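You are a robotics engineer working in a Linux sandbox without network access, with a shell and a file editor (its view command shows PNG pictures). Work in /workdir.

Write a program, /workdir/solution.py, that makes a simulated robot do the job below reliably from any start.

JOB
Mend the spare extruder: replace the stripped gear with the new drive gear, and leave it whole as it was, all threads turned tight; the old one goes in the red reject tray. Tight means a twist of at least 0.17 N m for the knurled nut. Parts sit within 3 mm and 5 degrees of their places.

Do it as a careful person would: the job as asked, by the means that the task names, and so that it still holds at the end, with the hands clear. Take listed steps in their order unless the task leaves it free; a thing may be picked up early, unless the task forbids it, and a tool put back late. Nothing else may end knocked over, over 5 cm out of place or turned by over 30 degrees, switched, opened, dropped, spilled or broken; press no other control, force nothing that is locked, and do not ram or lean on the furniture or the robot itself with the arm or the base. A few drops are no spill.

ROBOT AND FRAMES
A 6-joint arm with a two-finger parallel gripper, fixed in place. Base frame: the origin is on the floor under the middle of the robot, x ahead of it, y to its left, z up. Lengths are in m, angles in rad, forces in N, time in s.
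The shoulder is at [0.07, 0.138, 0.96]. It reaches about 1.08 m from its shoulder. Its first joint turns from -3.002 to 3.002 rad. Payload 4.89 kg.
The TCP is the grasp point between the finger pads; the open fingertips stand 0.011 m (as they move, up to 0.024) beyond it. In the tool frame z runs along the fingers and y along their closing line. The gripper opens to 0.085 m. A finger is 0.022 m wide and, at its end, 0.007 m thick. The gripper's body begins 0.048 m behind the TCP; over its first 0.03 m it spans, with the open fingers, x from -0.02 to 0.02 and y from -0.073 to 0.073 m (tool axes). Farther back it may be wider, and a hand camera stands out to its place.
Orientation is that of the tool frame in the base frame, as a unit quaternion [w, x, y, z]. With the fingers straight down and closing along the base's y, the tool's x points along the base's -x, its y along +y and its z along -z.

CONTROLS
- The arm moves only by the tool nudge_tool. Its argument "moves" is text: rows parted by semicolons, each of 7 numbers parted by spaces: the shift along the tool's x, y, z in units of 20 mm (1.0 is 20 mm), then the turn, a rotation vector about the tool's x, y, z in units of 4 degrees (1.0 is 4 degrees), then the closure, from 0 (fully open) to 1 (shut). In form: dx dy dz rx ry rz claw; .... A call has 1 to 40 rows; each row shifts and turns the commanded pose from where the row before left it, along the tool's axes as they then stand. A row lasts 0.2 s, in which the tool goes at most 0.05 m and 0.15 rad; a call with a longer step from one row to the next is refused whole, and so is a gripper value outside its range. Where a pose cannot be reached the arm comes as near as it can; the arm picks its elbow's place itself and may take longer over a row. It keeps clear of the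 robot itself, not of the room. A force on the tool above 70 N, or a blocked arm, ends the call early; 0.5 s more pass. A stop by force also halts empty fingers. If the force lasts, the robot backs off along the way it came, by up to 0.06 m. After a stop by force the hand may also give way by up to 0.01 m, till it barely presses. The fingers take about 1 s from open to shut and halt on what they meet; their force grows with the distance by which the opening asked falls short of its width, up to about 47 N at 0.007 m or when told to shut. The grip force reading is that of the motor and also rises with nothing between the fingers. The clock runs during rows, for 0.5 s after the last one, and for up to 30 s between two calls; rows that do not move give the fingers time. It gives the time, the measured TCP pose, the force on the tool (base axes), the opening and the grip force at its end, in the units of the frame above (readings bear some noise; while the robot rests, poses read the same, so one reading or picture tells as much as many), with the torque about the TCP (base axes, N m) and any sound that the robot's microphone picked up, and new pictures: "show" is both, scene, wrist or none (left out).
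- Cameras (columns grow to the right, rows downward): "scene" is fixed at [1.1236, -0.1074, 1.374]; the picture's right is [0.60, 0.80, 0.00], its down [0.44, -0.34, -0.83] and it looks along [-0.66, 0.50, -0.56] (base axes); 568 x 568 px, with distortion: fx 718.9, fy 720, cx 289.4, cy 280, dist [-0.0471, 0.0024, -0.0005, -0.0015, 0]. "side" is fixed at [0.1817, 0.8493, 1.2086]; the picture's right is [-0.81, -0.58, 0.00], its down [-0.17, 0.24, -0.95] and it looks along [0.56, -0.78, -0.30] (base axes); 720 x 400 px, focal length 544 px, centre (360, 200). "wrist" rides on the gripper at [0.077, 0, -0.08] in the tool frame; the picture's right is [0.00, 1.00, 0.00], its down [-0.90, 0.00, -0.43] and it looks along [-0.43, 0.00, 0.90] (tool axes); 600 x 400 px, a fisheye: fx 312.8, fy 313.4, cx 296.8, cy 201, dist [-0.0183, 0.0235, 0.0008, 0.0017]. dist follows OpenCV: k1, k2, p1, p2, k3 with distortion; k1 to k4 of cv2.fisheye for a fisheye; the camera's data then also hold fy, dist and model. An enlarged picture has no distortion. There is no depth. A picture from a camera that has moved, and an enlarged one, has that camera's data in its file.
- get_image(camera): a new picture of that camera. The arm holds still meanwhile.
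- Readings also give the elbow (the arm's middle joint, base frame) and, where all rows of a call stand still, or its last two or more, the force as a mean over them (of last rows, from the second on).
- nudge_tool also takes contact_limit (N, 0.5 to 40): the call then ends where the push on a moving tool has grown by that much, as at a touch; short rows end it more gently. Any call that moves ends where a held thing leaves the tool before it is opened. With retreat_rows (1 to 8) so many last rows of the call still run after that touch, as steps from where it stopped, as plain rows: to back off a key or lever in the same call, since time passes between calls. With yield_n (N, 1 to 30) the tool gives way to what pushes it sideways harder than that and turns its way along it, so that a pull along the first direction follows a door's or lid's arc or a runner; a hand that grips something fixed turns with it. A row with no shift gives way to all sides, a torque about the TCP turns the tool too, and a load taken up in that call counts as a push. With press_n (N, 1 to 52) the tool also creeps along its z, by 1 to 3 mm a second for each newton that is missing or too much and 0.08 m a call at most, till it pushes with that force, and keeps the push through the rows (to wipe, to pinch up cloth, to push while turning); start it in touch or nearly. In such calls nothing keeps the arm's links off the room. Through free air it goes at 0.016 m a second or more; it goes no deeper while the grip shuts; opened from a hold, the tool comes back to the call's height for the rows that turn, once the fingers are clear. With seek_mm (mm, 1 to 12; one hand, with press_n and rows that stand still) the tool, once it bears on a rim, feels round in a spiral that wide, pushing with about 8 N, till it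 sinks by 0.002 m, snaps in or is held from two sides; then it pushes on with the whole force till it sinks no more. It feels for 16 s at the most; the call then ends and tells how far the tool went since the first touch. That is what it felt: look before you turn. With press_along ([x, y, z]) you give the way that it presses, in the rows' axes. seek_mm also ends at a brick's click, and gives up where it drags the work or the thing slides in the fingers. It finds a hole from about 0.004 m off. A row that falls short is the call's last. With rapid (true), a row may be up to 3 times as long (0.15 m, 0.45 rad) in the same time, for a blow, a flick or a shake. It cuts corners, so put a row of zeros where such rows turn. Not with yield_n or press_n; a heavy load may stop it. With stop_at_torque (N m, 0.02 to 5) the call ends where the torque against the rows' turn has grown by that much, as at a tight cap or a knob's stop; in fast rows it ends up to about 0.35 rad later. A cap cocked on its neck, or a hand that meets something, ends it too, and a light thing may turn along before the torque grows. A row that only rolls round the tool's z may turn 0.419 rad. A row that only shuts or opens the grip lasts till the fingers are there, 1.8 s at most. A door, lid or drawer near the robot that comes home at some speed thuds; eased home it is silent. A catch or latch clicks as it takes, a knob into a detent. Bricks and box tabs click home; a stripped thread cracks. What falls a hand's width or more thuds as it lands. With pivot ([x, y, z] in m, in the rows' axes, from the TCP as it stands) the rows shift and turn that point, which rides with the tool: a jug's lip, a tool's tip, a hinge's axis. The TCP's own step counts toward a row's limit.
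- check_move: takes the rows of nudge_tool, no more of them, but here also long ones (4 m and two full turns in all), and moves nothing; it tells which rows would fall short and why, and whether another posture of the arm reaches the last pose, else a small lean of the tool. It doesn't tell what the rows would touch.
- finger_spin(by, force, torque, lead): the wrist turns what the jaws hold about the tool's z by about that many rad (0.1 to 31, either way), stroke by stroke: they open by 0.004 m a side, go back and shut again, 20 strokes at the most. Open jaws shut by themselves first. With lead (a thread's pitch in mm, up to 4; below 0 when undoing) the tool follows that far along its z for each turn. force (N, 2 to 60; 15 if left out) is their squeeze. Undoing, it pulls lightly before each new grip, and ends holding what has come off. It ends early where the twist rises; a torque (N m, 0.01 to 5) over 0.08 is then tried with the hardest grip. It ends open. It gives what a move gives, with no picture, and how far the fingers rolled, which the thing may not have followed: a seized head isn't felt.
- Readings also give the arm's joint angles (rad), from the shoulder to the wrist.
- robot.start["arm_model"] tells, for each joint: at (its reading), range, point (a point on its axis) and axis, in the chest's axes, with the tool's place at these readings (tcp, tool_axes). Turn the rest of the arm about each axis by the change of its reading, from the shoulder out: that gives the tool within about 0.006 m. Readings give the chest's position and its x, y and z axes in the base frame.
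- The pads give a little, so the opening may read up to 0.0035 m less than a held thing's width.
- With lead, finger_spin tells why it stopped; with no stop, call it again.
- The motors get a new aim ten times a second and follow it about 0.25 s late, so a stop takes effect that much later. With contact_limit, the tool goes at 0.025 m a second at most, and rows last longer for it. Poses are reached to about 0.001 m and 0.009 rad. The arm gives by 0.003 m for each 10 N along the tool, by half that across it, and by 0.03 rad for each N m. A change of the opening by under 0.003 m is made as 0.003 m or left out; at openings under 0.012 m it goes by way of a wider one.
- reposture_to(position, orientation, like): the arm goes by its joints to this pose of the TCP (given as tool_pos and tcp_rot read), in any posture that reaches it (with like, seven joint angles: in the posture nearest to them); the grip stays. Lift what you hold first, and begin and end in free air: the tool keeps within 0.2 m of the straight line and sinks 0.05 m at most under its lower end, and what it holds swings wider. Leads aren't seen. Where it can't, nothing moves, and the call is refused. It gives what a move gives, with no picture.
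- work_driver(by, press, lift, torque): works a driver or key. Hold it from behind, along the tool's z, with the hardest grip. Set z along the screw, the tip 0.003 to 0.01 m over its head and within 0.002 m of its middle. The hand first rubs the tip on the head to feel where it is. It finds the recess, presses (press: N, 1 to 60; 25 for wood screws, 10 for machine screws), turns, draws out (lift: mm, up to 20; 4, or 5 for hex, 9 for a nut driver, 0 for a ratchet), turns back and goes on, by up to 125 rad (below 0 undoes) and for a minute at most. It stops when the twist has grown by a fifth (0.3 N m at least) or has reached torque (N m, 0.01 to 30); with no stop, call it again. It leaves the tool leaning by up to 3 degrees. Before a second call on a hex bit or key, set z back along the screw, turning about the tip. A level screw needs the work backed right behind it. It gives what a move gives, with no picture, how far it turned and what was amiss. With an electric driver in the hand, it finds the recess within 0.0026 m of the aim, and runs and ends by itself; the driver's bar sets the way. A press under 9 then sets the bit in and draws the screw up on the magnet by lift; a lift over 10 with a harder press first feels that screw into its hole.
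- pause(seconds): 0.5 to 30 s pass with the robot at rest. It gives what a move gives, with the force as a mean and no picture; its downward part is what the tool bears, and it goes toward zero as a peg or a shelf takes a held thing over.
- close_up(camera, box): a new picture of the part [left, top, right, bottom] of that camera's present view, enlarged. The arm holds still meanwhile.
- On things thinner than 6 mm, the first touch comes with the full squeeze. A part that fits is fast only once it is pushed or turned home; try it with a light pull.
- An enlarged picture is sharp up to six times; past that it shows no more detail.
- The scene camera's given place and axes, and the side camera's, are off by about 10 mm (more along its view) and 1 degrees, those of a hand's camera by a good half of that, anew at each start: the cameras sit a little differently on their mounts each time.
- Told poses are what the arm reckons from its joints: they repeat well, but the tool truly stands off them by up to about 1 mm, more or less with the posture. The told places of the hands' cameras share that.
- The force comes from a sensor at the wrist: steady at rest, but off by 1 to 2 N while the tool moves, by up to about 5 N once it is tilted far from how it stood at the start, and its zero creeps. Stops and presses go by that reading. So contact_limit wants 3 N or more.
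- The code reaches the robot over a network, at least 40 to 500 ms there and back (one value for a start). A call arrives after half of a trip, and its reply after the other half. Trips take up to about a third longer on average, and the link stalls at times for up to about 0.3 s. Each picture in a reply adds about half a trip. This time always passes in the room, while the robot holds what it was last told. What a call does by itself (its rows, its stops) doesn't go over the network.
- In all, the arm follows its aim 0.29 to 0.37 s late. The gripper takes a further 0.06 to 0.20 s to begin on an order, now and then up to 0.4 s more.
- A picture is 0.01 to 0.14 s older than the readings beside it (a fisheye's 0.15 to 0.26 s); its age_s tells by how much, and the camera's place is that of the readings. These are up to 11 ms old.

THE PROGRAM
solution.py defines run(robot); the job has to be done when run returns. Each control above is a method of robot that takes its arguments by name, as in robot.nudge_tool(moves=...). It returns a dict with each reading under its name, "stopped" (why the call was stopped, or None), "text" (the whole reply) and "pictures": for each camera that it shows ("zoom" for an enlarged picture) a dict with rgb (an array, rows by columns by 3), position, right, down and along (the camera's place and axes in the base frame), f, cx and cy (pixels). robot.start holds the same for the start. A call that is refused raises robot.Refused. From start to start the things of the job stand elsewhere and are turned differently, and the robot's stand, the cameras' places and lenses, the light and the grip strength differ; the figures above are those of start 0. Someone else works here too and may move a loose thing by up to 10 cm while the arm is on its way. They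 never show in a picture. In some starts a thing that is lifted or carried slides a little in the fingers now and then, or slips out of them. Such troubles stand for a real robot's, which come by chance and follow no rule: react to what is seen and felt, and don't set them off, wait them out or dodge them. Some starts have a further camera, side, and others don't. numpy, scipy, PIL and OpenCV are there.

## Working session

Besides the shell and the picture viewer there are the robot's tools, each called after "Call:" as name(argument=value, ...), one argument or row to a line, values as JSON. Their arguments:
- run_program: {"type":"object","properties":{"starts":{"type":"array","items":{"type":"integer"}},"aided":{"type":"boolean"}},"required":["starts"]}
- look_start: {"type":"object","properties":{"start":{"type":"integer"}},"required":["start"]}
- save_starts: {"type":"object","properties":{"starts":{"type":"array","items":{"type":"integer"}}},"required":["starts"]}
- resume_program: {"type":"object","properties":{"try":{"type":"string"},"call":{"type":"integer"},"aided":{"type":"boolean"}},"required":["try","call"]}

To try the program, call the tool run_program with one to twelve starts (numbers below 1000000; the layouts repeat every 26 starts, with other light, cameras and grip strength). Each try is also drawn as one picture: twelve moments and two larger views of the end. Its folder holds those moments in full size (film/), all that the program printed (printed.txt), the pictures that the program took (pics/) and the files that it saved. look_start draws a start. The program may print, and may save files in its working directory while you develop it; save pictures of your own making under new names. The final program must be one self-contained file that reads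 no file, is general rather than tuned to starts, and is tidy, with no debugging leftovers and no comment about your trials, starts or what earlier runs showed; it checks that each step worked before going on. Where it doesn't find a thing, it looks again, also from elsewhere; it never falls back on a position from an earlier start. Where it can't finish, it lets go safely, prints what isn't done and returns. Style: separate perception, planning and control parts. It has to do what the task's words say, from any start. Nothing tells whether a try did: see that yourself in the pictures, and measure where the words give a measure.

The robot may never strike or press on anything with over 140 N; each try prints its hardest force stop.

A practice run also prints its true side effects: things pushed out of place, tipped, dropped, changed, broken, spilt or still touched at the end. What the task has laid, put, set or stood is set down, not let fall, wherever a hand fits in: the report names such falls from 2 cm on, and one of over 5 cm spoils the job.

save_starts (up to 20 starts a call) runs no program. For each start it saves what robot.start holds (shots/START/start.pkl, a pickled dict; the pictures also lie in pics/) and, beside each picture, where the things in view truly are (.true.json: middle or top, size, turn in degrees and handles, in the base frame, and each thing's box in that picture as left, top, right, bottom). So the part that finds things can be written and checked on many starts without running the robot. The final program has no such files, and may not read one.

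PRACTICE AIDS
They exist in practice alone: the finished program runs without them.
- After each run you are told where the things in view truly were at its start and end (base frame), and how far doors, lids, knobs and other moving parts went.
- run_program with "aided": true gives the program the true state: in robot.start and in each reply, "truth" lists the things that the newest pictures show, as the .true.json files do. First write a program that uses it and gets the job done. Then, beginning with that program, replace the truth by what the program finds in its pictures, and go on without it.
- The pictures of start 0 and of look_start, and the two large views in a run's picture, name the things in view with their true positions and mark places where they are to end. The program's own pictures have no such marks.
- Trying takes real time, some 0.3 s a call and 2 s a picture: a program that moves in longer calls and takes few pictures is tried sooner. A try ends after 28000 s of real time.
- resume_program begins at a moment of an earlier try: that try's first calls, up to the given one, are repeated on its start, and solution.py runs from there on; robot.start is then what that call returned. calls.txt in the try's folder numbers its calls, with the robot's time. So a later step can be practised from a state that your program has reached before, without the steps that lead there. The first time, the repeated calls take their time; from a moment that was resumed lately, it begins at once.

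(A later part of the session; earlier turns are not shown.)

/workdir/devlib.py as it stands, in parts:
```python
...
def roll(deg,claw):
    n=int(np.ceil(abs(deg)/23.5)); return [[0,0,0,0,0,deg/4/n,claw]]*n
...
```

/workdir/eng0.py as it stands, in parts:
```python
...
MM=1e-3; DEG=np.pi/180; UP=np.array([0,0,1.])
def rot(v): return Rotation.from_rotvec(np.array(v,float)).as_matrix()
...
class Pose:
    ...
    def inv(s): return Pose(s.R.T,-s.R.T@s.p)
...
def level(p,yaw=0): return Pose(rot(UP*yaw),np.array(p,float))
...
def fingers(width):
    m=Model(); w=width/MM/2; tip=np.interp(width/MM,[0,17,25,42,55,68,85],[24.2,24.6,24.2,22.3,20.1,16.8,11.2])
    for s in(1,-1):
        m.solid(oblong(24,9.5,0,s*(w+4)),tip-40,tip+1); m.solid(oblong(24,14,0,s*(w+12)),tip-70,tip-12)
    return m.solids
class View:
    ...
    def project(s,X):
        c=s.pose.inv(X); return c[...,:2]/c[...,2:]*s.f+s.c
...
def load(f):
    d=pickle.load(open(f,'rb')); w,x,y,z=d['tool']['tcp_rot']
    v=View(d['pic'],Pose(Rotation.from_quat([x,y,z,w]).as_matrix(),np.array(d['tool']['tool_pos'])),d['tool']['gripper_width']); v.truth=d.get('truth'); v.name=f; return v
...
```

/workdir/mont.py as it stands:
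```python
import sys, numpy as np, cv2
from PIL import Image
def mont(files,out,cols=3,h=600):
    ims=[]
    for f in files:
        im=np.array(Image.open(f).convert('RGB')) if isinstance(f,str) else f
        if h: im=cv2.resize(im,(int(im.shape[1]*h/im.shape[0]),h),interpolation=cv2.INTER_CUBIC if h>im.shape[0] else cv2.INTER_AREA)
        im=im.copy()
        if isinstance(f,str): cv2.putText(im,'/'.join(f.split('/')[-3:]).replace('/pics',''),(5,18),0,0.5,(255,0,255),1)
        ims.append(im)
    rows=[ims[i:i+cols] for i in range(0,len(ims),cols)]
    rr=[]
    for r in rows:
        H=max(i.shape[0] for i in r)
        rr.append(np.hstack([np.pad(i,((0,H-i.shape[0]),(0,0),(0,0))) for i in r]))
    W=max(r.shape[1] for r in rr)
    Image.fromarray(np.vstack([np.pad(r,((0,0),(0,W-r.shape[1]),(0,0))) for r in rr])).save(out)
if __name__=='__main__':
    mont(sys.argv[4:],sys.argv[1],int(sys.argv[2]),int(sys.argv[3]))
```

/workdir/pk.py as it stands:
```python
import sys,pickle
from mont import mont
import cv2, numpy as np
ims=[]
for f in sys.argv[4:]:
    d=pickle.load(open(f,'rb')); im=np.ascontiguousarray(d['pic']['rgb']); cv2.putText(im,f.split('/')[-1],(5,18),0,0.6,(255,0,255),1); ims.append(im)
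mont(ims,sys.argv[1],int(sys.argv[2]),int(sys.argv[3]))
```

View /workdir/v/a.png

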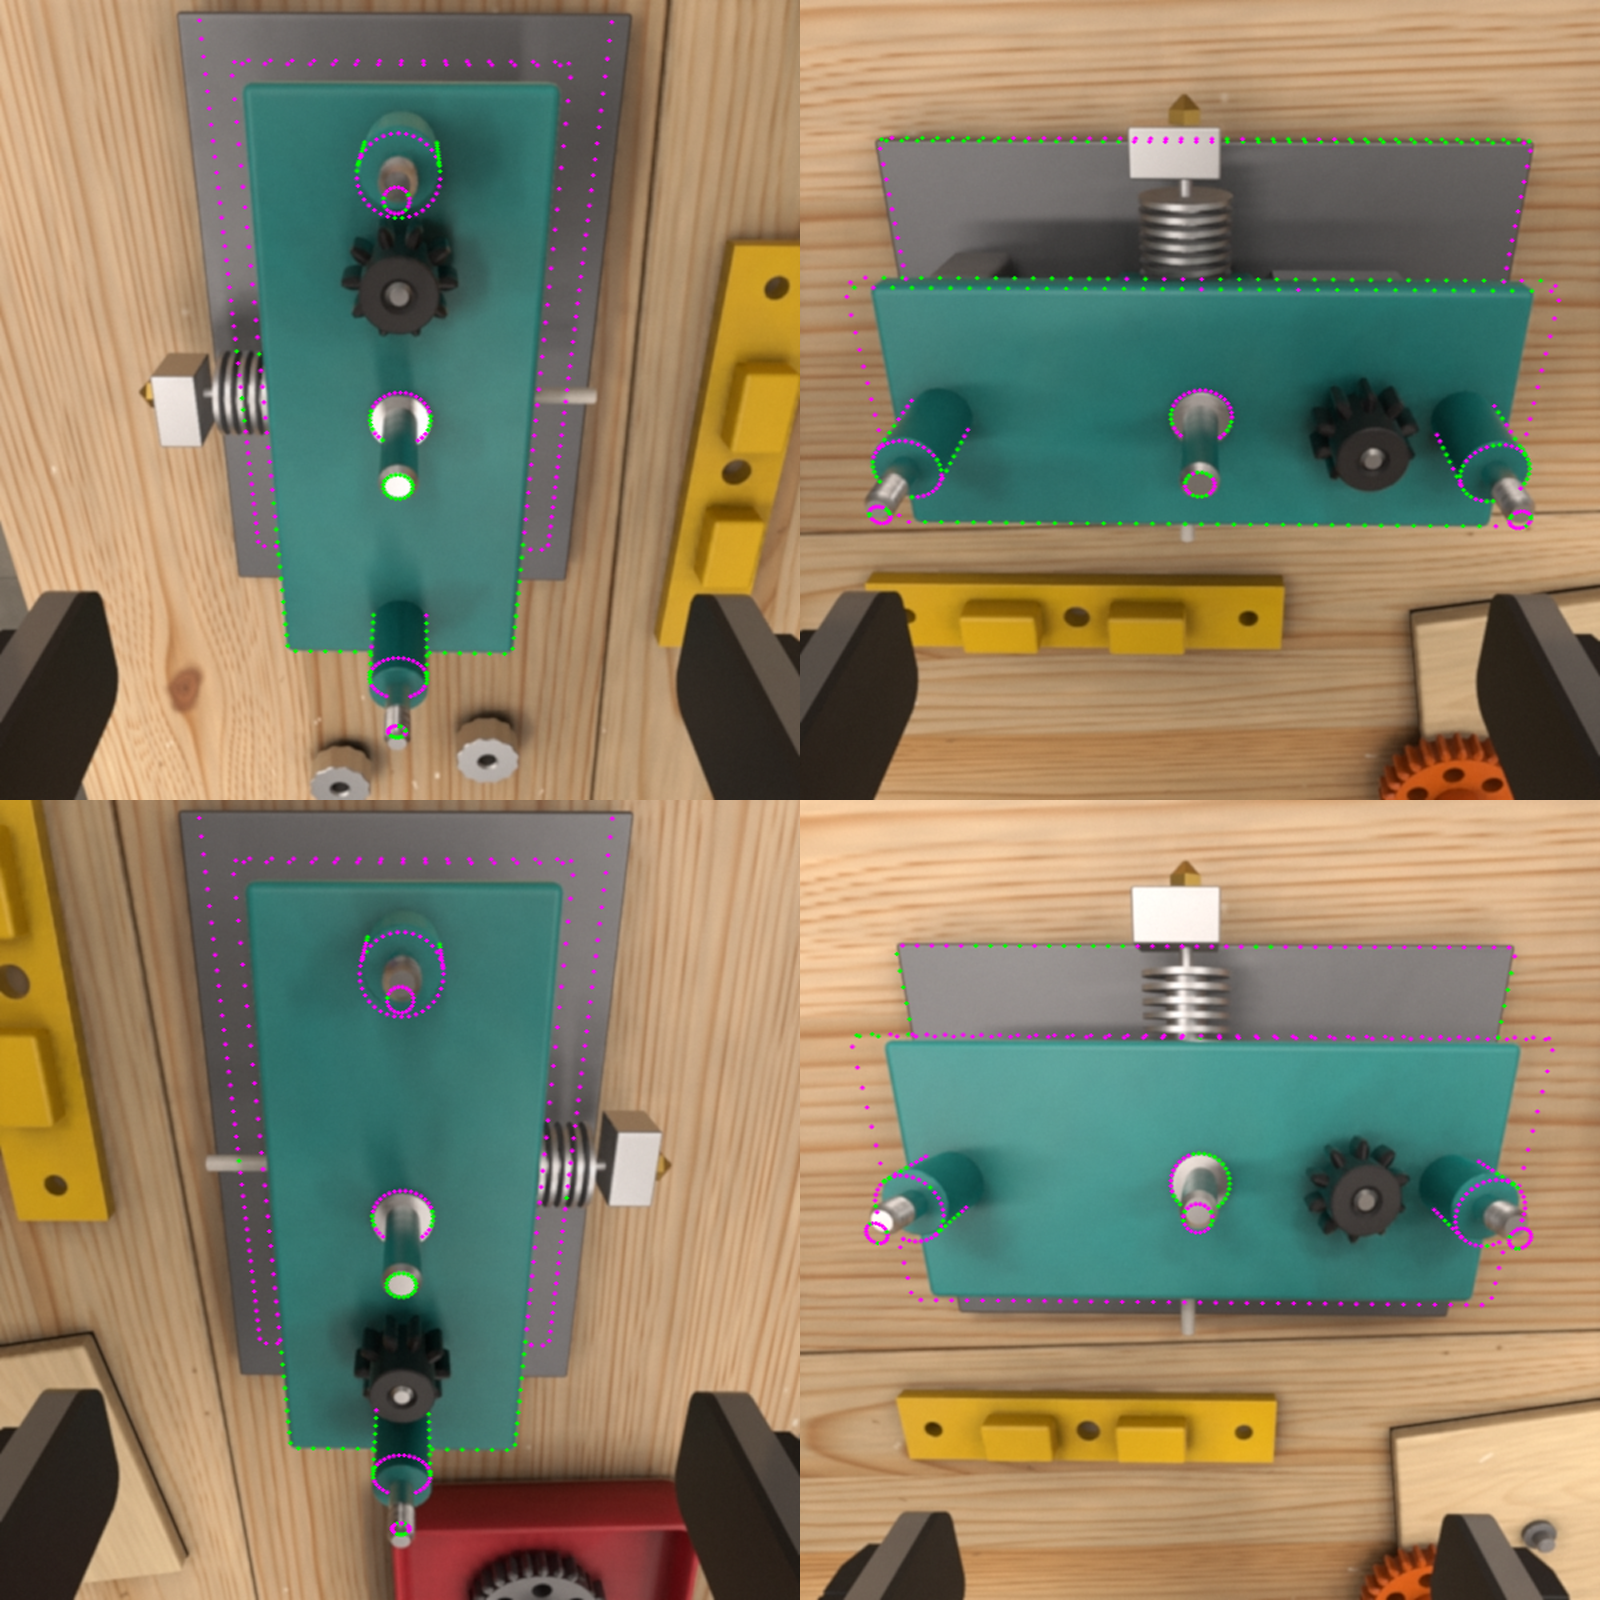

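```bash
cd /workdir && cat > t2.py <<'E'
from eng0 import *
from scipy.optimize import least_squares
R='runs/014_start9/'
V=[load(R+f'bare{i}.pkl') for i in range(4)]
# names: p(sx,sy) plate, b base ; pinion on -x ; hotend on -y
obs=[(0,'p',-1,-1,245,87),(0,'p',-1,1,558,87),(0,'p',1,-1,288,651),(0,'p',1,1,514,653),(0,'b',-1,-1,179,13),(0,'b',-1,1,631,14),(0,'b',1,-1,238,576),(0,'b',1,1,566,580),(0,'t',0,0,398,486),(0,'s',1,0,397,742),(0,'n',0,0,398,294),(0,'w',0,0,400,421),
(1,'p',1,-1,874,290),(1,'p',-1,-1,1532,293),(1,'p',1,1,914,521),(1,'p',-1,1,1487,526),(1,'b',1,-1,877,140),(1,'b',-1,-1,1532,143),(1,'t',0,0,1199,484),(1,'s',1,0,880,513),(1,'s',-1,0,1520,517),(1,'n',0,0,1373,459),
(2,'p',1,1,248,885),(2,'p',1,-1,561,886),(2,'p',-1,1,291,1446),(2,'p',-1,-1,516,1449),(2,'b',1,1,180,812),(2,'b',1,-1,632,813),(2,'b',-1,1,241,1373),(2,'b',-1,-1,568,1377),(2,'t',0,0,401,1285),(2,'s',-1,0,401,1539),(2,'n',0,0,402,1396),
(3,'p',1,-1,887,1044),(3,'p',-1,-1,1520,1048),(3,'p',1,1,934,1296),(3,'p',-1,1,1470,1300),(3,'b',1,-1,899,944),(3,'b',-1,-1,1514,947),(3,'b',1,1,960,1311),(3,'b',-1,1,1447,1316),(3,'t',0,0,1197,1215),(3,'s',1,0,881,1223),(3,'n',0,0,1365,1199)]
names='pl pw bl bw bz tz sz nx nz'.split()
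def res(x):
    P=level([x[0],x[1],0.88],x[2]); M=Pose(rot(x[3:6]),x[6:9]); d=dict(zip(names,x[9:])); out=[]
    for k,n,sx,sy,u,v in obs:
        X={'p':[sx*d['pl']/2,sy*d['pw']/2,0],'b':[sx*d['bl']/2,sy*d['bw']/2,d['bz']],'t':[0,0,d['tz']],'s':[sx*60,0,d['sz']],'n':[d['nx'],0,d['nz']],'w':[0,0,0.5]}[n]
        V[k].pose=V[k].told@M
        out+=list(V[k].project(P(np.array(X)*MM))-((np.array([u%800,v%800])+.5)*.75-.5))
    return out
r=least_squares(res,[0.7433,0.2111,-47*DEG,0,0,0,0,0,0,144,50,170,100,-56,27,37,-36,20],x_scale='jac')
x=r.x; print(x[:2],x[2]/DEG,x[3:6]/DEG,x[6:9]/MM,dict(zip(names,np.round(x[9:],2))),np.std(r.fun))
J=r.jac; print(np.sqrt(np.diag(np.linalg.inv(J.T@J)))*np.std(r.fun))
print(V[0].f,V[0].c)
E
python3 t2.py
```

```text
[0.74278636 0.21098899] -47.350352209326225 [-0.36464972 -0.86429379 -0.22069589] [ 2.9089925  -4.72580894 -2.77263619] {'pl': np.float64(143.23), 'pw': np.float64(60.79), 'bl': np.float64(170.31), 'bw': np.float64(110.03), 'bz': np.float64(-48.51), 'tz': np.float64(30.31), 'sz': np.float64(40.33), 'nx': np.float64(-36.4), 'nz': np.float64(19.78)} 0.9070410683281539
[5.43855970e-05 5.47302732e-05 2.22066674e-03 1.49111176e-03
 1.51333236e-03 1.95904527e-03 2.80306183e-04 2.93342992e-04
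 3.41604859e-04 2.92441999e-01 1.84135653e-01 4.34097080e-01
 3.27636194e-01 4.15830779e-01 3.28528693e-01 2.87180839e-01
 1.62505925e-01 3.43677215e-01]
581.4 [301.9 299.8]
```

```bash
cd /workdir && ls runs; grep -l finger_spin runs/*/calls.txt; for f in $(grep -l finger_spin runs/*/calls.txt); do echo == $f; grep finger_spin $f | cut -c1-200 | head -5; grep -i -E "spin|rolled" $(dirname $f)/printed.txt | cut -c1-330 | head -8; done
```

```text
003_start0
004_start0
005_start0
006_start0
007_start0
008_start0
009_start0
010_start0
011_start0
012_start10
012_start12
012_start24
012_start7
013_start9
014_start9
015_start9
016_start9
017_start9
018_start9
019_start9
020_start24
021_start24
runs/004_start0/calls.txt
== runs/004_start0/calls.txt
30 102.3 s finger_spin
32 165.5 s finger_spin
time_s: 102.3 | tool_pos: [0.7568, 0.1962, 0.9406] | tcp_rot: [-0.002, 0.834, -0.552, 0.007] | ft_force: [0.1, -0.3, 0.2] | mean force: [-0.06, -0.23, 0.22] | torque: [0.04, 0.02, 0.0] | gripper_width: 0.0556 | finger_force: 0.2 | joint angles: [0.091, 0.597, 0.0, 1.312, 1.922, 1.578, -1.881] | elbow: [0.2969, 0.0289, 1.312] | c
time_s: 165.5 | tool_pos: [0.7568, 0.1954, 0.9447] | tcp_rot: [-0.007, 0.972, -0.233, 0.006] | ft_force: [-0.2, -0.4, 0.2] | mean force: [-0.21, -0.34, 0.11] | torque: [0.05, -0.03, 0.0] | gripper_width: 0.0356 | finger_force: 0.1 | joint angles: [0.084, 0.59, 0.0, 1.314, 1.92, 1.56, -2.587] | elbow: [0.2948, 0.027, 1.3131] | ch
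```

```bash
cd /workdir && cat runs/004_start0/printed.txt | cut -c1-900 | tail -12; cat runs/021_start24/printed.txt | cut -c1-260 | tail -30; cat solution.py
```

```text
    knurled nut [0.794, 0.31, 0.916] -108.0 0 [0.909, 0.923]
    knurled nut [0.757, 0.196, 0.917] -133.0 0 [0.91, 0.924]
time_s: 165.5 | tool_pos: [0.7568, 0.1954, 0.9447] | tcp_rot: [-0.007, 0.972, -0.233, 0.006] | ft_force: [-0.2, -0.4, 0.2] | mean force: [-0.21, -0.34, 0.11] | torque: [0.05, -0.03, 0.0] | gripper_width: 0.0356 | finger_force: 0.1 | joint angles: [0.084, 0.59, 0.0, 1.314, 1.92, 1.56, -2.587] | elbow: [0.2948, 0.027, 1.3131] | chest position: [0.0, -0.0001, 0.96] | chest axes: [[1.0, 0.0, 0.0], [0.0, 1.0, 0.0], [0.0, 0.0, 1.0]] | fingers rolled: -13.265 | strokes: 5
    spare extruder [0.772, 0.254, 0.868] -108.0 0 [0.82, 0.917]
    gear cover [0.776, 0.253, 0.91] -108.0 0 [0.902, 0.919]
    knurled nut [0.794, 0.31, 0.916] -107.0 0 [0.909, 0.923]
    knurled nut [0.757, 0.196, 0.919] -93.0 0 [0.912, 0.926]
taken
    spare extruder [0.772, 0.254, 0.868] -108.0 0 [0.82, 0.917]
    gear cover [0.776, 0.253, 0.91] -108.0 0 [0.902, 0.919]
    knurled nut [0.794, 0.31, 0.916] -107.0 0 [0.909, 0.923]
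    knurled nut [0.757, 0.196, 0.919] -93.0 0 [0.912, 0.926]
cw t 102.5 p [0.8965, 0.1828, 0.9366] e [0.4 0.1 0.1] yaw -10.8 eyaw 0.2 lean [-0.    -0.002] F [-0.1  0.4  0.3] T [-0.06, 0.0, 0.24] w 0.0238 36.4  
rest t 103.8 p [0.8965, 0.1828, 0.9366] e [0.4 0.1 0.1] yaw -11.1 eyaw -0.1 lean [ 0. -0.] F [0.05 0.23 0.56] T [0.04, 0.05, 0.05] w 0.0238 36.1  
    spare extruder [0.836, 0.191, 0.868] -11.0 0 [0.82, 0.917]
    knurled nut [0.778, 0.206, 0.916] -11.0 0 [0.909, 0.923]
    knurled nut [0.896, 0.183, 0.916] -35.0 0 [0.909, 0.923]
cw t 105.5 p [0.8965, 0.1827, 0.9366] e [0.4 0.  0.1] yaw -18.8 eyaw 0.2 lean [-0.    -0.002] F [0.7 0.2 0.6] T [-0.17, 0.06, 0.25] w 0.0242 36.0  
rest t 106.8 p [0.8965, 0.1827, 0.9366] e [0.4 0.  0.1] yaw -18.9 eyaw 0.1 lean [-0.    -0.002] F [0.31 0.11 0.56] T [0.1, 0.05, 0.09] w 0.0242 36.0  
    spare extruder [0.836, 0.191, 0.868] -11.0 0 [0.82, 0.917]
    knurled nut [0.778, 0.206, 0.916] -11.0 0 [0.909, 0.923]
    knurled nut [0.896, 0.183, 0.916] -36.0 0 [0.909, 0.923]
cw t 108.3 p [0.8962, 0.1828, 0.9366] e [0.1 0.1 0.1] yaw -26.8 eyaw 0.2 lean [-0.002 -0.001] F [ 0.9 -0.3  0. ] T [-0.02, 0.11, 0.26] w 0.0242 36.1  
rest t 109.7 p [0.8962, 0.1828, 0.9366] e [0.1 0.1 0.1] yaw -27.1 eyaw -0.1 lean [-0.002 -0.001] F [ 0.42 -0.1   0.15] T [-0.17, 0.1, 0.11] w 0.0242 35.9  
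    spare extruder [0.836, 0.191, 0.868] -11.0 0 [0.82, 0.917]
    knurled nut [0.778, 0.206, 0.916] -11.0 0 [0.909, 0.923]
    knurled nut [0.896, 0.183, 0.916] -36.0 0 [0.909, 0.923]
cw t 111.3 p [0.8962, 0.1828, 0.9366] e [0.1 0.1 0.1] yaw -34.9 eyaw 0.1 lean [-0.003 -0.003] F [0.4 0.1 0.8] T [-0.04, 0.04, 0.29] w 0.0242 35.3  
rest t 112.6 p [0.8962, 0.1828, 0.9366] e [0.1 0.1 0.1] yaw -35.2 eyaw -0.2 lean [-0.003 -0.001] F [0.42 0.15 1.16] T [-0.18, 0.08, 0.13] w 0.0242 35.2  
    spare extruder [0.836, 0.191, 0.868] -11.0 0 [0.82, 0.917]
    knurled nut [0.778, 0.206, 0.916] -11.0 0 [0.909, 0.923]
    knurled nut [0.896, 0.183, 0.916] -37.0 0 [0.909, 0.923]
cw t 114.2 p [0.8962, 0.1827, 0.9366] e [0.1 0.  0.1] yaw -42.9 eyaw 0.1 lean [-0.003 -0.001] F [0.1 0.7 0.2] T [-0.11, 0.04, 0.2] w 0.0242 35.6  
rest t 115.5 p [0.8962, 0.1827, 0.9366] e [0.1 0.  0.1] yaw -43.2 eyaw -0.2 lean [-0.003 -0.001] F [0.24 0.45 0.44] T [-0.21, 0.04, 0.08] w 0.0238 35.7  
    spare extruder [0.836, 0.191, 0.868] -11.0 0 [0.82, 0.917]
    knurled nut [0.778, 0.206, 0.916] -11.0 0 [0.909, 0.923]
    knurled nut [0.896, 0.183, 0.916] -37.0 0 [0.909, 0.923]
cw t 117.1 p [0.8961, 0.1827, 0.9366] e [0.  0.  0.1] yaw -50.7 eyaw 0.3 lean [-0.004 -0.   ] F [0.7 0.3 0.9] T [-0.08, 0.11, 0.2] w 0.0242 36.1  
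rest t 118.4 p [0.8962, 0.1827, 0.9366] e [0.1 0.  0.1] yaw -50.9 eyaw 0.1 lean [-0.004 -0.   ] F [0.68 0.33 0.93] T [-0.11, 0.26, 0.09] w 0.0242 35.6  
    spare extruder [0.836, 0.191, 0.868] -11.0 0 [0.82, 0.917]
    knurled nut [0.778, 0.206, 0.916] -11.0 0 [0.909, 0.923]
    knurled nut [0.896, 0.183, 0.916] -38.0 0 [0.909, 0.923]
import sys; sys.path.insert(0,'/workdir')
from hand0 import *
Y=-11
def nut(robot): tru(robot.get_image(camera='wrist'),('knurled nut','spare extruder'))
def run(robot):
    h=Hand(robot)
    h.grip(0.6).run('open')
    h.to(T([*h.aim.p[:2],0.9395],Y+40)).to(T([*h.aim.p[:2],0.9365],Y+40)).wait(2).run('at')
    h.grip(1).wait(2).run('grip'); nut(robot)
    for i in range(10):
        h.by(0,-8*DEG,turn=2*DEG).run('cw')
        h.wait(3).run('rest'); nut(robot)
        if abs(h.reading['torque'][2])>0.4: break
```

```bash
cd /workdir && python3 pk.py v/a.png 3 560 runs/014_start9/{cover0,cover_held1,cover_table0,nut_held0,nut_table0,openz1,new0,old_held0}.pkl runs/013_start9/asm1.pkl
```

```text
(no output)
```

View /workdir/v/a.png

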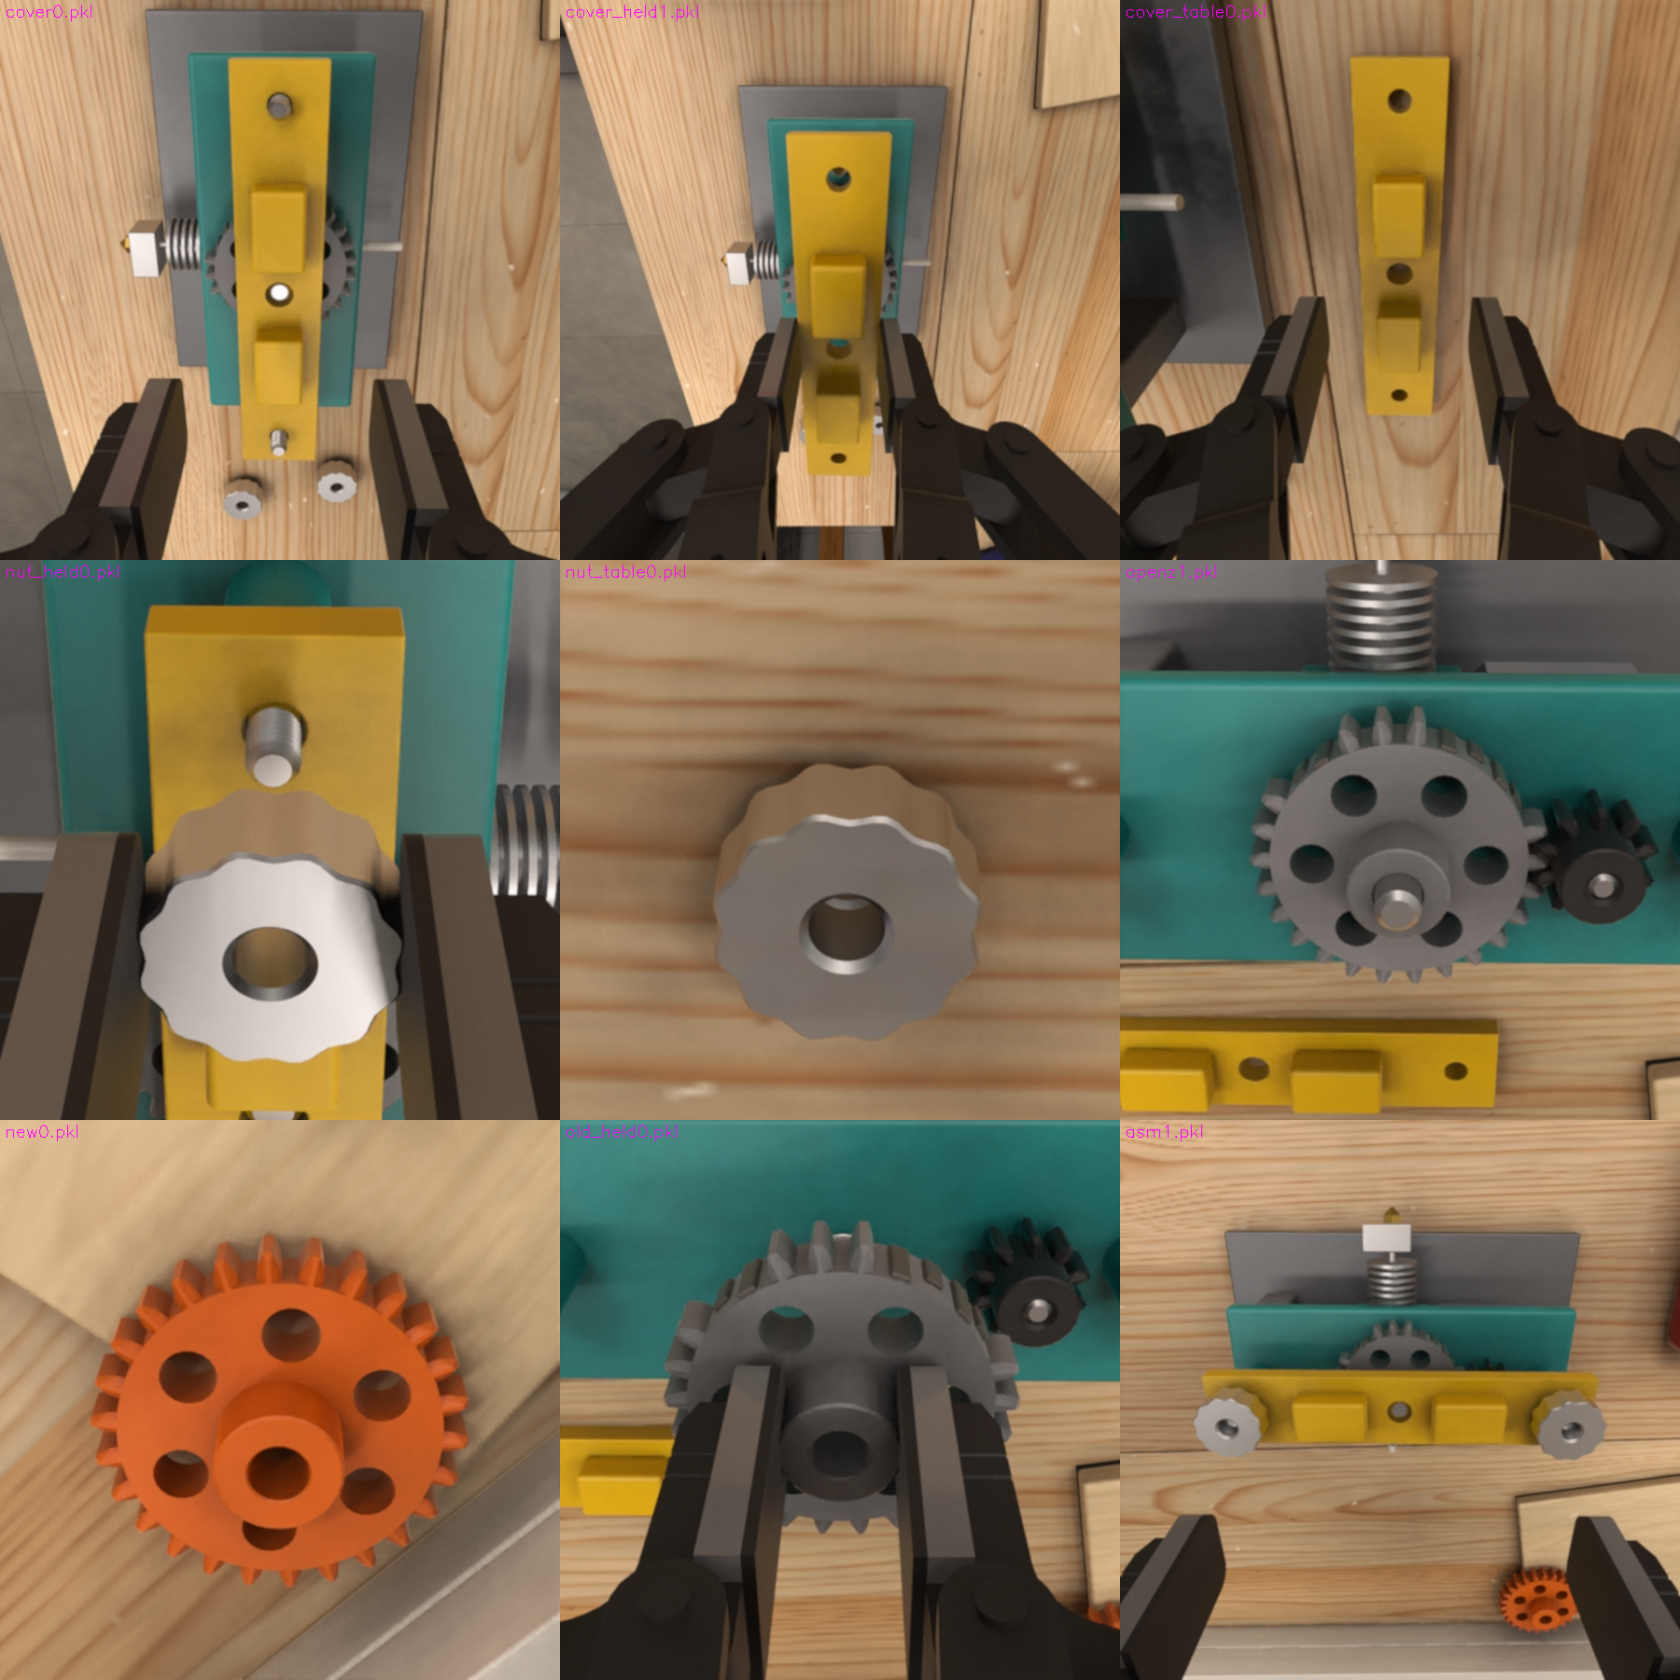

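```bash
cd /workdir && df -h . | tail -1; du -sh runs shots; ls runs/014_start9/pics | head -8; cat runs/014_start9/pics/$(ls runs/014_start9/pics | grep json | tail -1); echo; head -5 runs/014_start9/calls.txt; python3 - <<'E'
import pickle,numpy as np
for i in range(26):
    d=pickle.load(open(f'shots/{i}/start.pkl','rb'))
    w=d['pictures']['wrist']
    if i==0: print(d.keys(), w.keys(), d['arm_model'])
    if i<8 or i==25: print(i,d['chest position'],d['tool_pos'],d['tcp_rot'],w['f'],w.get('fy'),w['cx'],w['cy'],w.get('dist'),w.get('model'),w['rgb'].shape,w['position'],list(d['pictures']),d['pictures']['scene']['rgb'].shape)
E
```

```text
/dev/vda        252G  1.8G   80G   3% /
249M	runs
99M	shots
000_scene.json
000_scene.png
000_side.json
000_side.png
000_wrist.json
000_wrist.png
052_zoom.json
052_zoom.png
{"position": [0.7794, 0.3727, 0.989], "right": [-0.7066, 0.7076, 0.0013], "down": [0.6402, 0.6387, 0.4268], "along": [0.3012, 0.3024, -0.9044], "f": 1120.1, "cx": 301.1, "cy": 474.9, "age_s": 0.197}
1 3.8 s nudge_tool
2 5.6 s nudge_tool
3 7.0 s nudge_tool
4 8.2 s nudge_tool
5 9.3 s nudge_tool
dict_keys(['stopped', 'text', 'time_s', 'tool_pos', 'tcp_rot', 'ft_force', 'torque', 'gripper_width', 'finger_force', 'joint angles', 'elbow', 'chest position', 'chest axes', 'pictures', 'arm_model']) dict_keys(['position', 'right', 'down', 'along', 'f', 'cx', 'cy', 'fy', 'dist', 'model', 'age_s', 'rgb']) {'at': [-0.074, -0.01152, 0.0, 1.72805, 1.71758, 1.57167, -0.07453], 'range': [[-2.96706, 2.96706], [-1.65806, 1.95477], [0.0, 0.0], [0.03491, 2.86234], [-1.15192, 4.76475], [-2.96706, 2.96706], [-3.05433, 3.05433]], 'point': [[0.06, 0.0, 0.0], [0.0702, 0.1376, 0.0], [0.0702, 0.1376, 0.0], [0.0557, 0.0073, 0.425], [0.4424, -0.0214, 0.368], [0.4518, 0.1053, 0.368], [0.5517,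 0.0978, 0.2682]], 'axis': [[0.0, 0.0, 1.0], [0.074, 0.9973, 0.0], [0.0, 0.0, 0.0], [0.074, 0.9973, 0.0], [-0.074, -0.9973, 0.0], [-0.9973, 0.074, -0.0011], [0.001, -0.0009, -1.0]], 'slides': [False, False, False, False, False, False, False], 'tcp': [0.5518, 0.0977, 0.1261], 'tool_axes': [[-1.0, -0.0006, -0.001], [-0.0006, 1.0, -0.0009], [0.001, -0.0009, -1.0]]}
0 [0.0001, -0.0, 0.96] [0.5519, 0.098, 1.086] [0.001, -0.001, 1.0, -0.001] 312.8 313.4 296.8 201.0 [-0.0183  0.0235  0.0008  0.0017] fisheye (400, 600, 3) [0.4747 0.0978 1.1663] ['scene', 'wrist', 'side'] (568, 568, 3)
1 [-0.0001, 0.0, 0.96] [0.6261, -0.0572, 1.0977] [0.0, 0.0, 1.0, 0.0] 312.8 313.4 296.8 201.0 [-0.0183  0.0235  0.0008  0.0017] fisheye (400, 600, 3) [ 0.5493 -0.0572  1.1776] ['scene', 'wrist', 'side'] (568, 568, 3)
2 [-0.0001, 0.0001, 0.96] [0.5144, -0.1075, 1.1811] [0.0, 0.0, 1.0, -0.001] 312.8 313.4 296.8 201.0 [-0.0183  0.0235  0.0008  0.0017] fisheye (400, 600, 3) [ 0.4374 -0.1075  1.2614] ['scene', 'wrist', 'side'] (568, 568, 3)
3 [0.0001, -0.0, 0.96] [0.4768, -0.2513, 1.1416] [0.0, 0.0, 1.0, 0.0] 312.8 313.4 296.8 201.0 [-0.0183  0.0235  0.0008  0.0017] fisheye (400, 600, 3) [ 0.3998 -0.2513  1.2217] ['scene', 'wrist', 'side'] (568, 568, 3)
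4 [-0.0001, 0.0001, 0.9599] [0.3084, 0.4485, 1.1816] [-0.003, 0.001, 1.0, -0.001] 312.8 313.4 296.8 201.0 [-0.0183  0.0235  0.0008  0.0017] fisheye (400, 600, 3) [0.2322 0.449  1.2624] ['scene', 'wrist', 'side'] (568, 568, 3)
5 [-0.0, 0.0, 0.96] [0.4909, 0.0323, 1.1544] [0.0, -0.001, 1.0, 0.0] 312.8 313.4 296.8 201.0 [-0.0183  0.0235  0.0008  0.0017] fisheye (400, 600, 3) [0.4141 0.0322 1.2346] ['scene', 'wrist', 'side'] (568, 568, 3)
6 [0.0, -0.0002, 0.96] [0.5176, -0.1416, 1.1032] [0.0, 0.0, 1.0, 0.0] 312.8 313.4 296.8 201.0 [-0.0183  0.0235  0.0008  0.0017] fisheye (400, 600, 3) [ 0.4407 -0.1414  1.1834] ['scene', 'wrist', 'side'] (568, 568, 3)
7 [0.0, 0.0002, 0.9599] [0.6196, -0.0271, 1.1336] [0.0, 0.0, 1.0, 0.0] 312.8 313.4 296.8 201.0 [-0.0183  0.0235  0.0008  0.0017] fisheye (400, 600, 3) [ 0.5424 -0.0272  1.2137] ['scene', 'wrist', 'side'] (568, 568, 3)
25 [0.0001, 0.0001, 0.9601] [0.5982, -0.0565, 1.1781] [-0.001, -0.001, 1.0, 0.0] 312.8 313.4 296.8 201.0 [-0.0183  0.0235  0.0008  0.0017] fisheye (400, 600, 3) [ 0.5214 -0.0566  1.2585] ['scene', 'wrist', 'side'] (568, 568, 3)
```

```bash
cd /workdir && mkdir -p src && cat > src/a_geometry.py <<'E'
"""Mend the spare extruder: swap its stripped gear for the new one and close it up again.

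The file has five parts: geometry (poses and the parts' shapes), perception (pictures to poses),
planning (grasps, places and paths), control (guarded motions) and the job itself.
Lengths are in metres, except in the shape definitions, which are in millimetres.
"""
import itertools
import re
from dataclasses import dataclass, field

import cv2
import numpy as np
from scipy import ndimage
from scipy.spatial.transform import Rotation

MM = 1e-3
DEG = np.pi / 180
EX, EY, UP = np.eye(3)


class Trouble(Exception):
    """A step did not work."""


class Dropped(Trouble):
    """The held part left the fingers."""


# ======================================================================================
# Geometry
# ======================================================================================

def rot(vector):
    return Rotation.from_rotvec(np.array(vector, float)).as_matrix()


def rotvec(matrix):
    return Rotation.from_matrix(matrix).as_rotvec()


def norm(vectors):
    return np.linalg.norm(vectors, axis=-1)


def unit(vectors):
    return vectors / np.maximum(norm(vectors), 1e-12)[..., None]


def heading(angle):
    return np.array([np.cos(angle), np.sin(angle), 0.0])


def wrap(angle, period=2 * np.pi):
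    return (angle + period / 2) % period - period / 2


def grid(*axes):
    return np.stack(np.meshgrid(*axes, indexing="ij"), -1).reshape(-1, len(axes))


@dataclass(frozen=True, eq=False)
class Pose:
    """A rigid transform; calling it maps points."""
    R: np.ndarray
    p: np.ndarray

    def __matmul__(self, other):
        return Pose(self.R @ other.R, self.R @ other.p + self.p)

    def __call__(self, points):
        return np.asarray(points) @ self.R.T + self.p

    def shifted(self, shift):
        return Pose(self.R, self.p + shift)

    @property
    def inv(self):
        return Pose(self.R.T, -self.R.T @ self.p)

    @property
    def yaw(self):
        return np.arctan2(self.R[1, 0], self.R[0, 0])

    @property
    def tilt(self):
        return np.arccos(np.clip(self.R[2, 2], -1, 1))


def level(position=(0, 0, 0), yaw=0.0):
    return Pose(rot(UP * yaw), np.array(position, float))


def circle(radius, x=0.0, y=0.0, lobes=0, depth=0.0):
    count = 6 * lobes or int(np.clip(radius * 4, 16, 60))
    angle = np.arange(count) * 2 * np.pi / count
    radius = radius - depth * (1 - np.cos(lobes * angle)) / 2
    return np.c_[x + radius * np.cos(angle), y + radius * np.sin(angle)]


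def oblong(length, width, x=0.0, y=0.0):
    return np.array([[1, 1], [-1, 1], [-1, -1], [1, -1]]) * [length / 2, width / 2] + [x, y]


def side_normals(outline):
    along = np.roll(outline, -1, 0) - outline
    return unit(np.c_[along[:, 1], -along[:, 0], np.zeros(len(along))])


class Shape:
    """A rigid thing as edge samples to match with pictures, and convex solids that hide or collide."""

    def __init__(self, spacing=2.5):
        self.spacing = spacing
        self.edges = np.zeros((0, 4, 3))        # point, tangent and the two faces' normals
        self.outline_only = np.zeros(0, bool)   # a seam of a round wall shows only as its silhouette
        self.solids = []
        self.corners = np.zeros((0, 3))

    def _edge(self, start, end, normal1, normal2, outline_only=False):
        count = max(1, round(norm(end - start) / self.spacing))
        rows = [[(start + t * (end - start)) * MM, unit(end - start), normal1, normal2]
                for t in (np.arange(count) + 0.5) / count]
        self.edges = np.concatenate([self.edges, rows])
        self.outline_only = np.r_[self.outline_only, [outline_only] * count]

    def rim(self, outline, z, facing=1, wall=False):
        """The edge of a flat face that looks up (facing 1) or down (-1)."""
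        for a, b, normal in zip(outline, np.roll(outline, -1, 0), side_normals(outline)):
            self._edge(np.r_[a, z], np.r_[b, z], UP * facing, normal if wall else UP * facing)
        return self

    def solid(self, outline, bottom, top):
        outline = outline[::max(1, len(outline) // 12)]
        normals = side_normals(outline)
        offsets = np.r_[(normals[:, :2] * outline).sum(1), top, -bottom]
        self.solids.append((np.vstack([normals, UP, -UP]), offsets * MM))
        for z in (bottom, top):
            self.corners = np.vstack([self.corners, np.c_[outline, np.full(len(outline), z)] * MM])
        return self

    def prism(self, outline, bottom, top, foot=True):
        self.rim(outline, top, wall=True)
        if foot:
            self.rim(outline, bottom, -1, wall=True)
        normals = side_normals(outline)
        for corner, left, right in zip(outline, normals, np.roll(normals, 1, 0)):
            self._edge(np.r_[corner, bottom], np.r_[corner, top], left, right, len(outline) > 4)
        return self.solid(outline, bottom, top)

    def hides(self, points, eye):
        """Which points cannot be seen from the eye (all in this shape's frame)."""
        hidden = np.zeros(len(points), bool)
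        for normals, offsets in self.solids:
            gap, rate = offsets - 0.5 * MM - points @ normals.T, (eye - points) @ normals.T
            crossing = gap / np.where(np.abs(rate) < 1e-12, 1e-12, rate)
            enter = np.where(rate <= -1e-12, crossing, 0).max(1, initial=0)
            leave = np.where(rate > -1e-12, crossing, 1).min(1, initial=1)
            hidden |= enter < leave
        return hidden

    def depth(self, points):
        """How deep each point lies inside; negative outside."""
        return np.max([(offsets - points @ normals.T).min(-1) for normals, offsets in self.solids], 0)
E
cat > dims.py <<'E'
import sys,pickle
exec(open('src/a_geometry.py').read())
exec(open('src/c_perception.py').read().split('#---END CORE')[0])
from mont import mont
def load(f,mount=None):
    d=pickle.load(open(f,'rb')); w,x,y,z=d['tool']['tcp_rot']
    v=View(d['pic'],mount or level(),Pose(Rotation.from_quat([x,y,z,w]).as_matrix(),np.array(d['tool']['tool_pos'])),d['tool']['gripper_width']); v.truth=d.get('truth'); v.name=f; return v
def draw(m,pose,v,others=(),reach=0.8,im=None):
    im=np.ascontiguousarray(v.rgb).copy() if im is None else im; X,T=v.visible(m,pose,others)
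    if len(X)==0: return im
    N,r,w=v.edges_near(X,T,reach*MM)
    for u,rr,gg in zip(v.project(X),r,w): cv2.circle(im,tuple(int(k) for k in np.round(u*16)),16,(0,255,0) if abs(rr)<0.3*MM and gg>0.5 else (255,0,255),-1,cv2.LINE_AA,4)
    return im
def fitdims(build,d,groups,free,reaches,mount=False,stiff=None,M=None):
    """groups: list of [pose, views]"""
    d=dict(d); M=M or level(); ng=len(groups)
    for reach in reaches:
        m=build(d); ms=[build({**d,k:d[k]+1e-4}) for k in free]; rows=[]
        for gi,(pose,views) in enumerate(groups):
            for v in views:
                if mount: v.remount(M)
                X,T=v.visible(m,pose,())
                if len(X)==0: continue
                allX=pose(m.edges[:,0]); i=np.array([np.argmin(norm(allX-x)) for x in X])
                N,r,w=v.edges_near(X,T,reach*MM)
                J=np.zeros((len(X),6*ng+6+len(free)))
                J[:,6*gi:6*gi+6]=np.c_[np.cross(X-pose.p,N),N]
                if mount: J[:,6*ng:6*ng+6]=np.c_[-np.cross(X-v.pose.p,N)@v.pose.R,-N@v.pose.R]
                for k,mm in enumerate(ms): J[:,6*ng+6+k]=(((mm.edges[i,0]-m.edges[i,0])/1e-4)@pose.R.T*N).sum(1)
                rows.append((J,r,w))
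        J,r,w=[np.concatenate(c) for c in zip(*rows)]
        k=np.r_[list(stiff if stiff is not None else [1e-6]*3+[1e-2]*3)*ng,[1e-6]*3,[1e-2]*3,[1e-8]*len(free)]
        x=np.zeros(J.shape[1])
        for _ in range(6):
            W=w/(1+((r+J@x)/(0.3*reach*MM))**2)**2
            x=-np.linalg.solve(J.T@(J*W[:,None])+np.diag(k),J.T@(W*r))
        for gi,g in enumerate(groups): g[0]=Pose(rot(x[6*gi:6*gi+3])@g[0].R,g[0].p+x[6*gi+3:6*gi+6])
        if mount: M=M@Pose(rot(x[6*ng:6*ng+3]),x[6*ng+3:6*ng+6])
        for j,kk in enumerate(free): d[kk]+=x[6*ng+6+j]
    e=r+J@x
    print({k:round(float(d[k]),2) for k in free},'med|e| %.3f'%(np.median(np.abs(e))/MM))
    for g in groups: print('  pose',np.round(g[0].p,4),'yaw %.2f tilt %.2f'%(g[0].yaw/DEG,g[0].tilt/DEG))
    if mount: print('  mount',np.round(rotvec(M.R)/DEG,3),np.round(M.p/MM,2))
    return d,M
E
cat > src/c_perception.py <<'E'

FINGER_REACH = ([0, 0.017, 0.025, 0.042, 0.055, 0.068, 0.085],
                [0.0242, 0.0246, 0.0242, 0.0223, 0.0201, 0.0168, 0.0112])


def finger_reach(opening):
    """How far the fingertips stand beyond the TCP."""
    return float(np.interp(opening, *FINGER_REACH))


def finger_shape(opening):
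    half, tip = opening / MM / 2, finger_reach(opening) / MM
    shape = Shape()
    for side in (1, -1):
        shape.solid(oblong(24, 9.5, 0, side * (half + 4)), tip - 40, tip + 1)
        shape.solid(oblong(24, 16, 0, side * (half + 12)), tip - 75, tip - 18)
    return shape


class View:
    """One picture with its camera; `mount` corrects the told camera pose."""

    def __init__(self, picture, mount, tool=None, opening=0.0):
        self.rgb = picture["rgb"]
        self.size = np.array(self.rgb.shape[1::-1])
        self.told = Pose(np.array([picture[key] for key in ("right", "down", "along")]).T,
                         np.array(picture["position"]))
        self.pose = self.told @ mount
        self.focal = np.array([picture["f"], picture.get("fy", picture["f"])])
        self.centre = np.array([picture["cx"], picture["cy"]])
        self.fisheye = np.array(picture["dist"]) if picture.get("model") == "fisheye" else None
        self.tool = tool
        self.blockers = [(finger_shape(opening), tool)] if tool else []
        self.lab = cv2.cvtColor(self.rgb.astype(np.float32) / 255, cv2.COLOR_RGB2Lab)
        self._slopes = {}

    def remount(self, mount):
        self.pose = self.told @ mount

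    def _bend(self, angle):
        return 1 + np.polyval([*self.fisheye[::-1], 0], angle ** 2)

    def project(self, points):
        local = self.pose.inv(points)
        if self.fisheye is None:
            return local[..., :2] / np.maximum(local[..., 2:], 1e-6) * self.focal + self.centre
        angle = np.arctan2(norm(local[..., :2]), local[..., 2])[..., None]
        return unit(local[..., :2]) * angle * self._bend(angle) * self.focal + self.centre

    def ray(self, pixels):
        flat = (pixels - self.centre) / self.focal
        if self.fisheye is not None:
            angle = bent = norm(flat)[..., None]
            for _ in range(4):
                angle = bent / self._bend(angle)
            flat = unit(flat) * np.tan(np.minimum(angle, 1.5))
        return unit(np.concatenate([flat, np.ones_like(flat[..., :1])], -1) @ self.pose.R.T)

    def inside(self, pixels, border=3):
        return ((pixels > border) & (pixels < self.size - 1 - border)).all(-1)

    def hidden(self, points, others=()):
        hidden = np.zeros(len(points), bool)
        for shape, pose in [*self.blockers, *others]:
            hidden |= shape.hides(pose.inv(points), pose.inv(self.pose.p))
        return hidden

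    def visible(self, shape, pose, others=()):
        """Points and tangents of the shape's edges that this picture should show."""
        points, tangents, normals1, normals2 = shape.edges.transpose(1, 0, 2)
        to_eye = unit(pose.inv(self.pose.p) - points)
        a, b = (to_eye * normals1).sum(1), (to_eye * normals2).sum(1)
        facing = np.where(shape.outline_only, a * b < 0, np.maximum(a, b) > 0.1)
        points, tangents = pose(points[facing]), tangents[facing] @ pose.R.T
        shown = self.inside(self.project(points)) & ~self.hidden(points, [(shape, pose), *others])
        return points[shown], tangents[shown]

    def slopes(self, blur):
        """The colour gradient along columns and rows, at the nearest octave of blur (in pixels)."""
        blur = 2 ** int(np.clip(round(np.log2(blur)), 0, 3))
        if blur not in self._slopes:
            smooth = cv2.GaussianBlur(self.lab, (0, 0), blur)
            self._slopes[blur] = [cv2.Sobel(smooth, -1, *axis, scale=blur / 8) for axis in ((1, 0), (0, 1))]
        return self._slopes[blur]

    def _across_and_along(self, pixels, directions, blur):
        """Strength of the colour change across and along the given directions."""
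        dx, dy = (cv2.remap(slope, pixels.astype(np.float32), None, cv2.INTER_LINEAR)
                  for slope in self.slopes(blur))
        tx, ty = directions[..., :1], directions[..., 1:]
        return norm(dx * ty - dy * tx), norm(dx * tx + dy * ty)

    def _trace(self, points, tangents):
        pixels = self.project(points)
        scale = self.focal[0] / norm(points.mean(0) - self.pose.p)
        return pixels, unit(self.project(points + tangents * 1e-4) - pixels), scale

    def edges_near(self, points, tangents, reach):
        """For each edge point the nearest edge in the picture, as a plane through the eye.

        Gives the planes' normals, the points' distances from them and the edges' weights."""
        pixels, along, scale = self._trace(points, tangents)
        across = along[:, ::-1] * [1, -1]
        step = max(reach * scale / 8, 0.35)
        steps = np.arange(-9, 10)
        line = pixels[:, None] + (steps * step)[:, None] * across[:, None]
        strength, skew = self._across_and_along(line, along[:, None], step)
        before, here, after = strength[:, :-2], strength[:, 1:-1], strength[:, 2:]
        merit = np.maximum(here - skew[:, 1:-1], 0) * (here >= before) * (here >= after)
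        best = (np.sqrt(merit) * np.exp(-0.5 * (steps[1:-1] / 6) ** 2)).argmax(1)
        a, b, c, merit = (values[np.arange(len(best)), best] for values in (before, here, after, merit))
        offset = steps[1:-1][best] + np.clip(0.5 * (a - c) / np.minimum(a - 2 * b + c, -1e-6), -1, 1)
        hits = pixels + (offset * step)[:, None] * across
        normals = unit(np.cross(self.ray(hits), self.ray(hits + along)))
        return normals, ((points - self.pose.p) * normals).sum(1), merit / (merit + 1.0)

    def support(self, points, tangents, shifts, tolerance):
        """How well the picture bears out these edges (-1 to 1), for each shift of them."""
        _, along, scale = self._trace(points, tangents)
        across, skew = self._across_and_along(self.project(points + shifts[:, None]), along, tolerance * scale)
        return ((across - skew) / (across + skew + 1.0)).mean(1)
#---END CORE
E
cat > t3.py <<'E'
exec(open('dims.py').read())
R='runs/014_start9/'
def frame(d):
    m=Shape(4)
    m.prism(oblong(d['pl'],d['pw']),-d['pt'],0)
    m.prism(oblong(d['bl'],d['bw']),-60,d['bz'])
    for s in(1,-1):
        m.prism(circle(d['pr'],60*s),0,d['pz'],foot=False); m.rim(circle(d['sr'],60*s),d['sz']); m.solid(circle(3,60*s),22,38)
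    m.rim(circle(d['wr']),d['wz']); m.rim(circle(d['tr']),d['tz']); m.solid(circle(4),0,29)
    m.solid(circle(12,-36),0,10);m.solid(circle(9,-36),0,20); m.solid(oblong(22,40,0,-45),-35,-10)
    return m
d=dict(pl=143.2,pw=60.8,pt=8,bl=170,bw=110,bz=-48.5,pr=7,pz=22,sr=2,sz=40,wr=7,wz=0.5,tr=3,tz=30)
V=[load(R+f'bare{i}.pkl') for i in range(4)]+[load(R+f'barez{i}.pkl') for i in range(4)]
G=[[level([0.7428,0.2110,0.880],-47.35*DEG),V]]
M=Pose(rot(np.array([-0.36464972,-0.86429379,-0.22069589])*DEG),np.array([ 2.9089925,-4.72580894,-2.77263619])*MM)
d,M=fitdims(frame,d,G,list(d),(2,2,1.5,1.5,1,1,1,.8,.8,.8),True,[1e3,1e3,1e-6,1e-2,1e-2,1e6],M)
pickle.dump((M.R,M.p),open('m9.pkl','wb'))
mont([draw(frame(d),G[0][0],v) for v in V[:4]],'v/a.png',2,800)
E
time python3 t3.py
```

```text
{'pl': 143.82, 'pw': 61.67, 'pt': 5.09, 'bl': 170.0, 'bw': 109.93, 'bz': -47.34, 'pr': 7.0, 'pz': 24.87, 'sr': 2.02, 'sz': 40.35, 'wr': 6.94, 'wz': 3.06, 'tr': 2.84, 'tz': 30.39} med|e| 0.074
  pose [0.7427 0.211  0.88  ] yaw -47.35 tilt 0.00
  mount [-0.41  -0.701 -0.173] [ 2.45 -4.53 -2.2 ]
real	0m5.804s
user	0m6.346s
sys	0m0.382s
```

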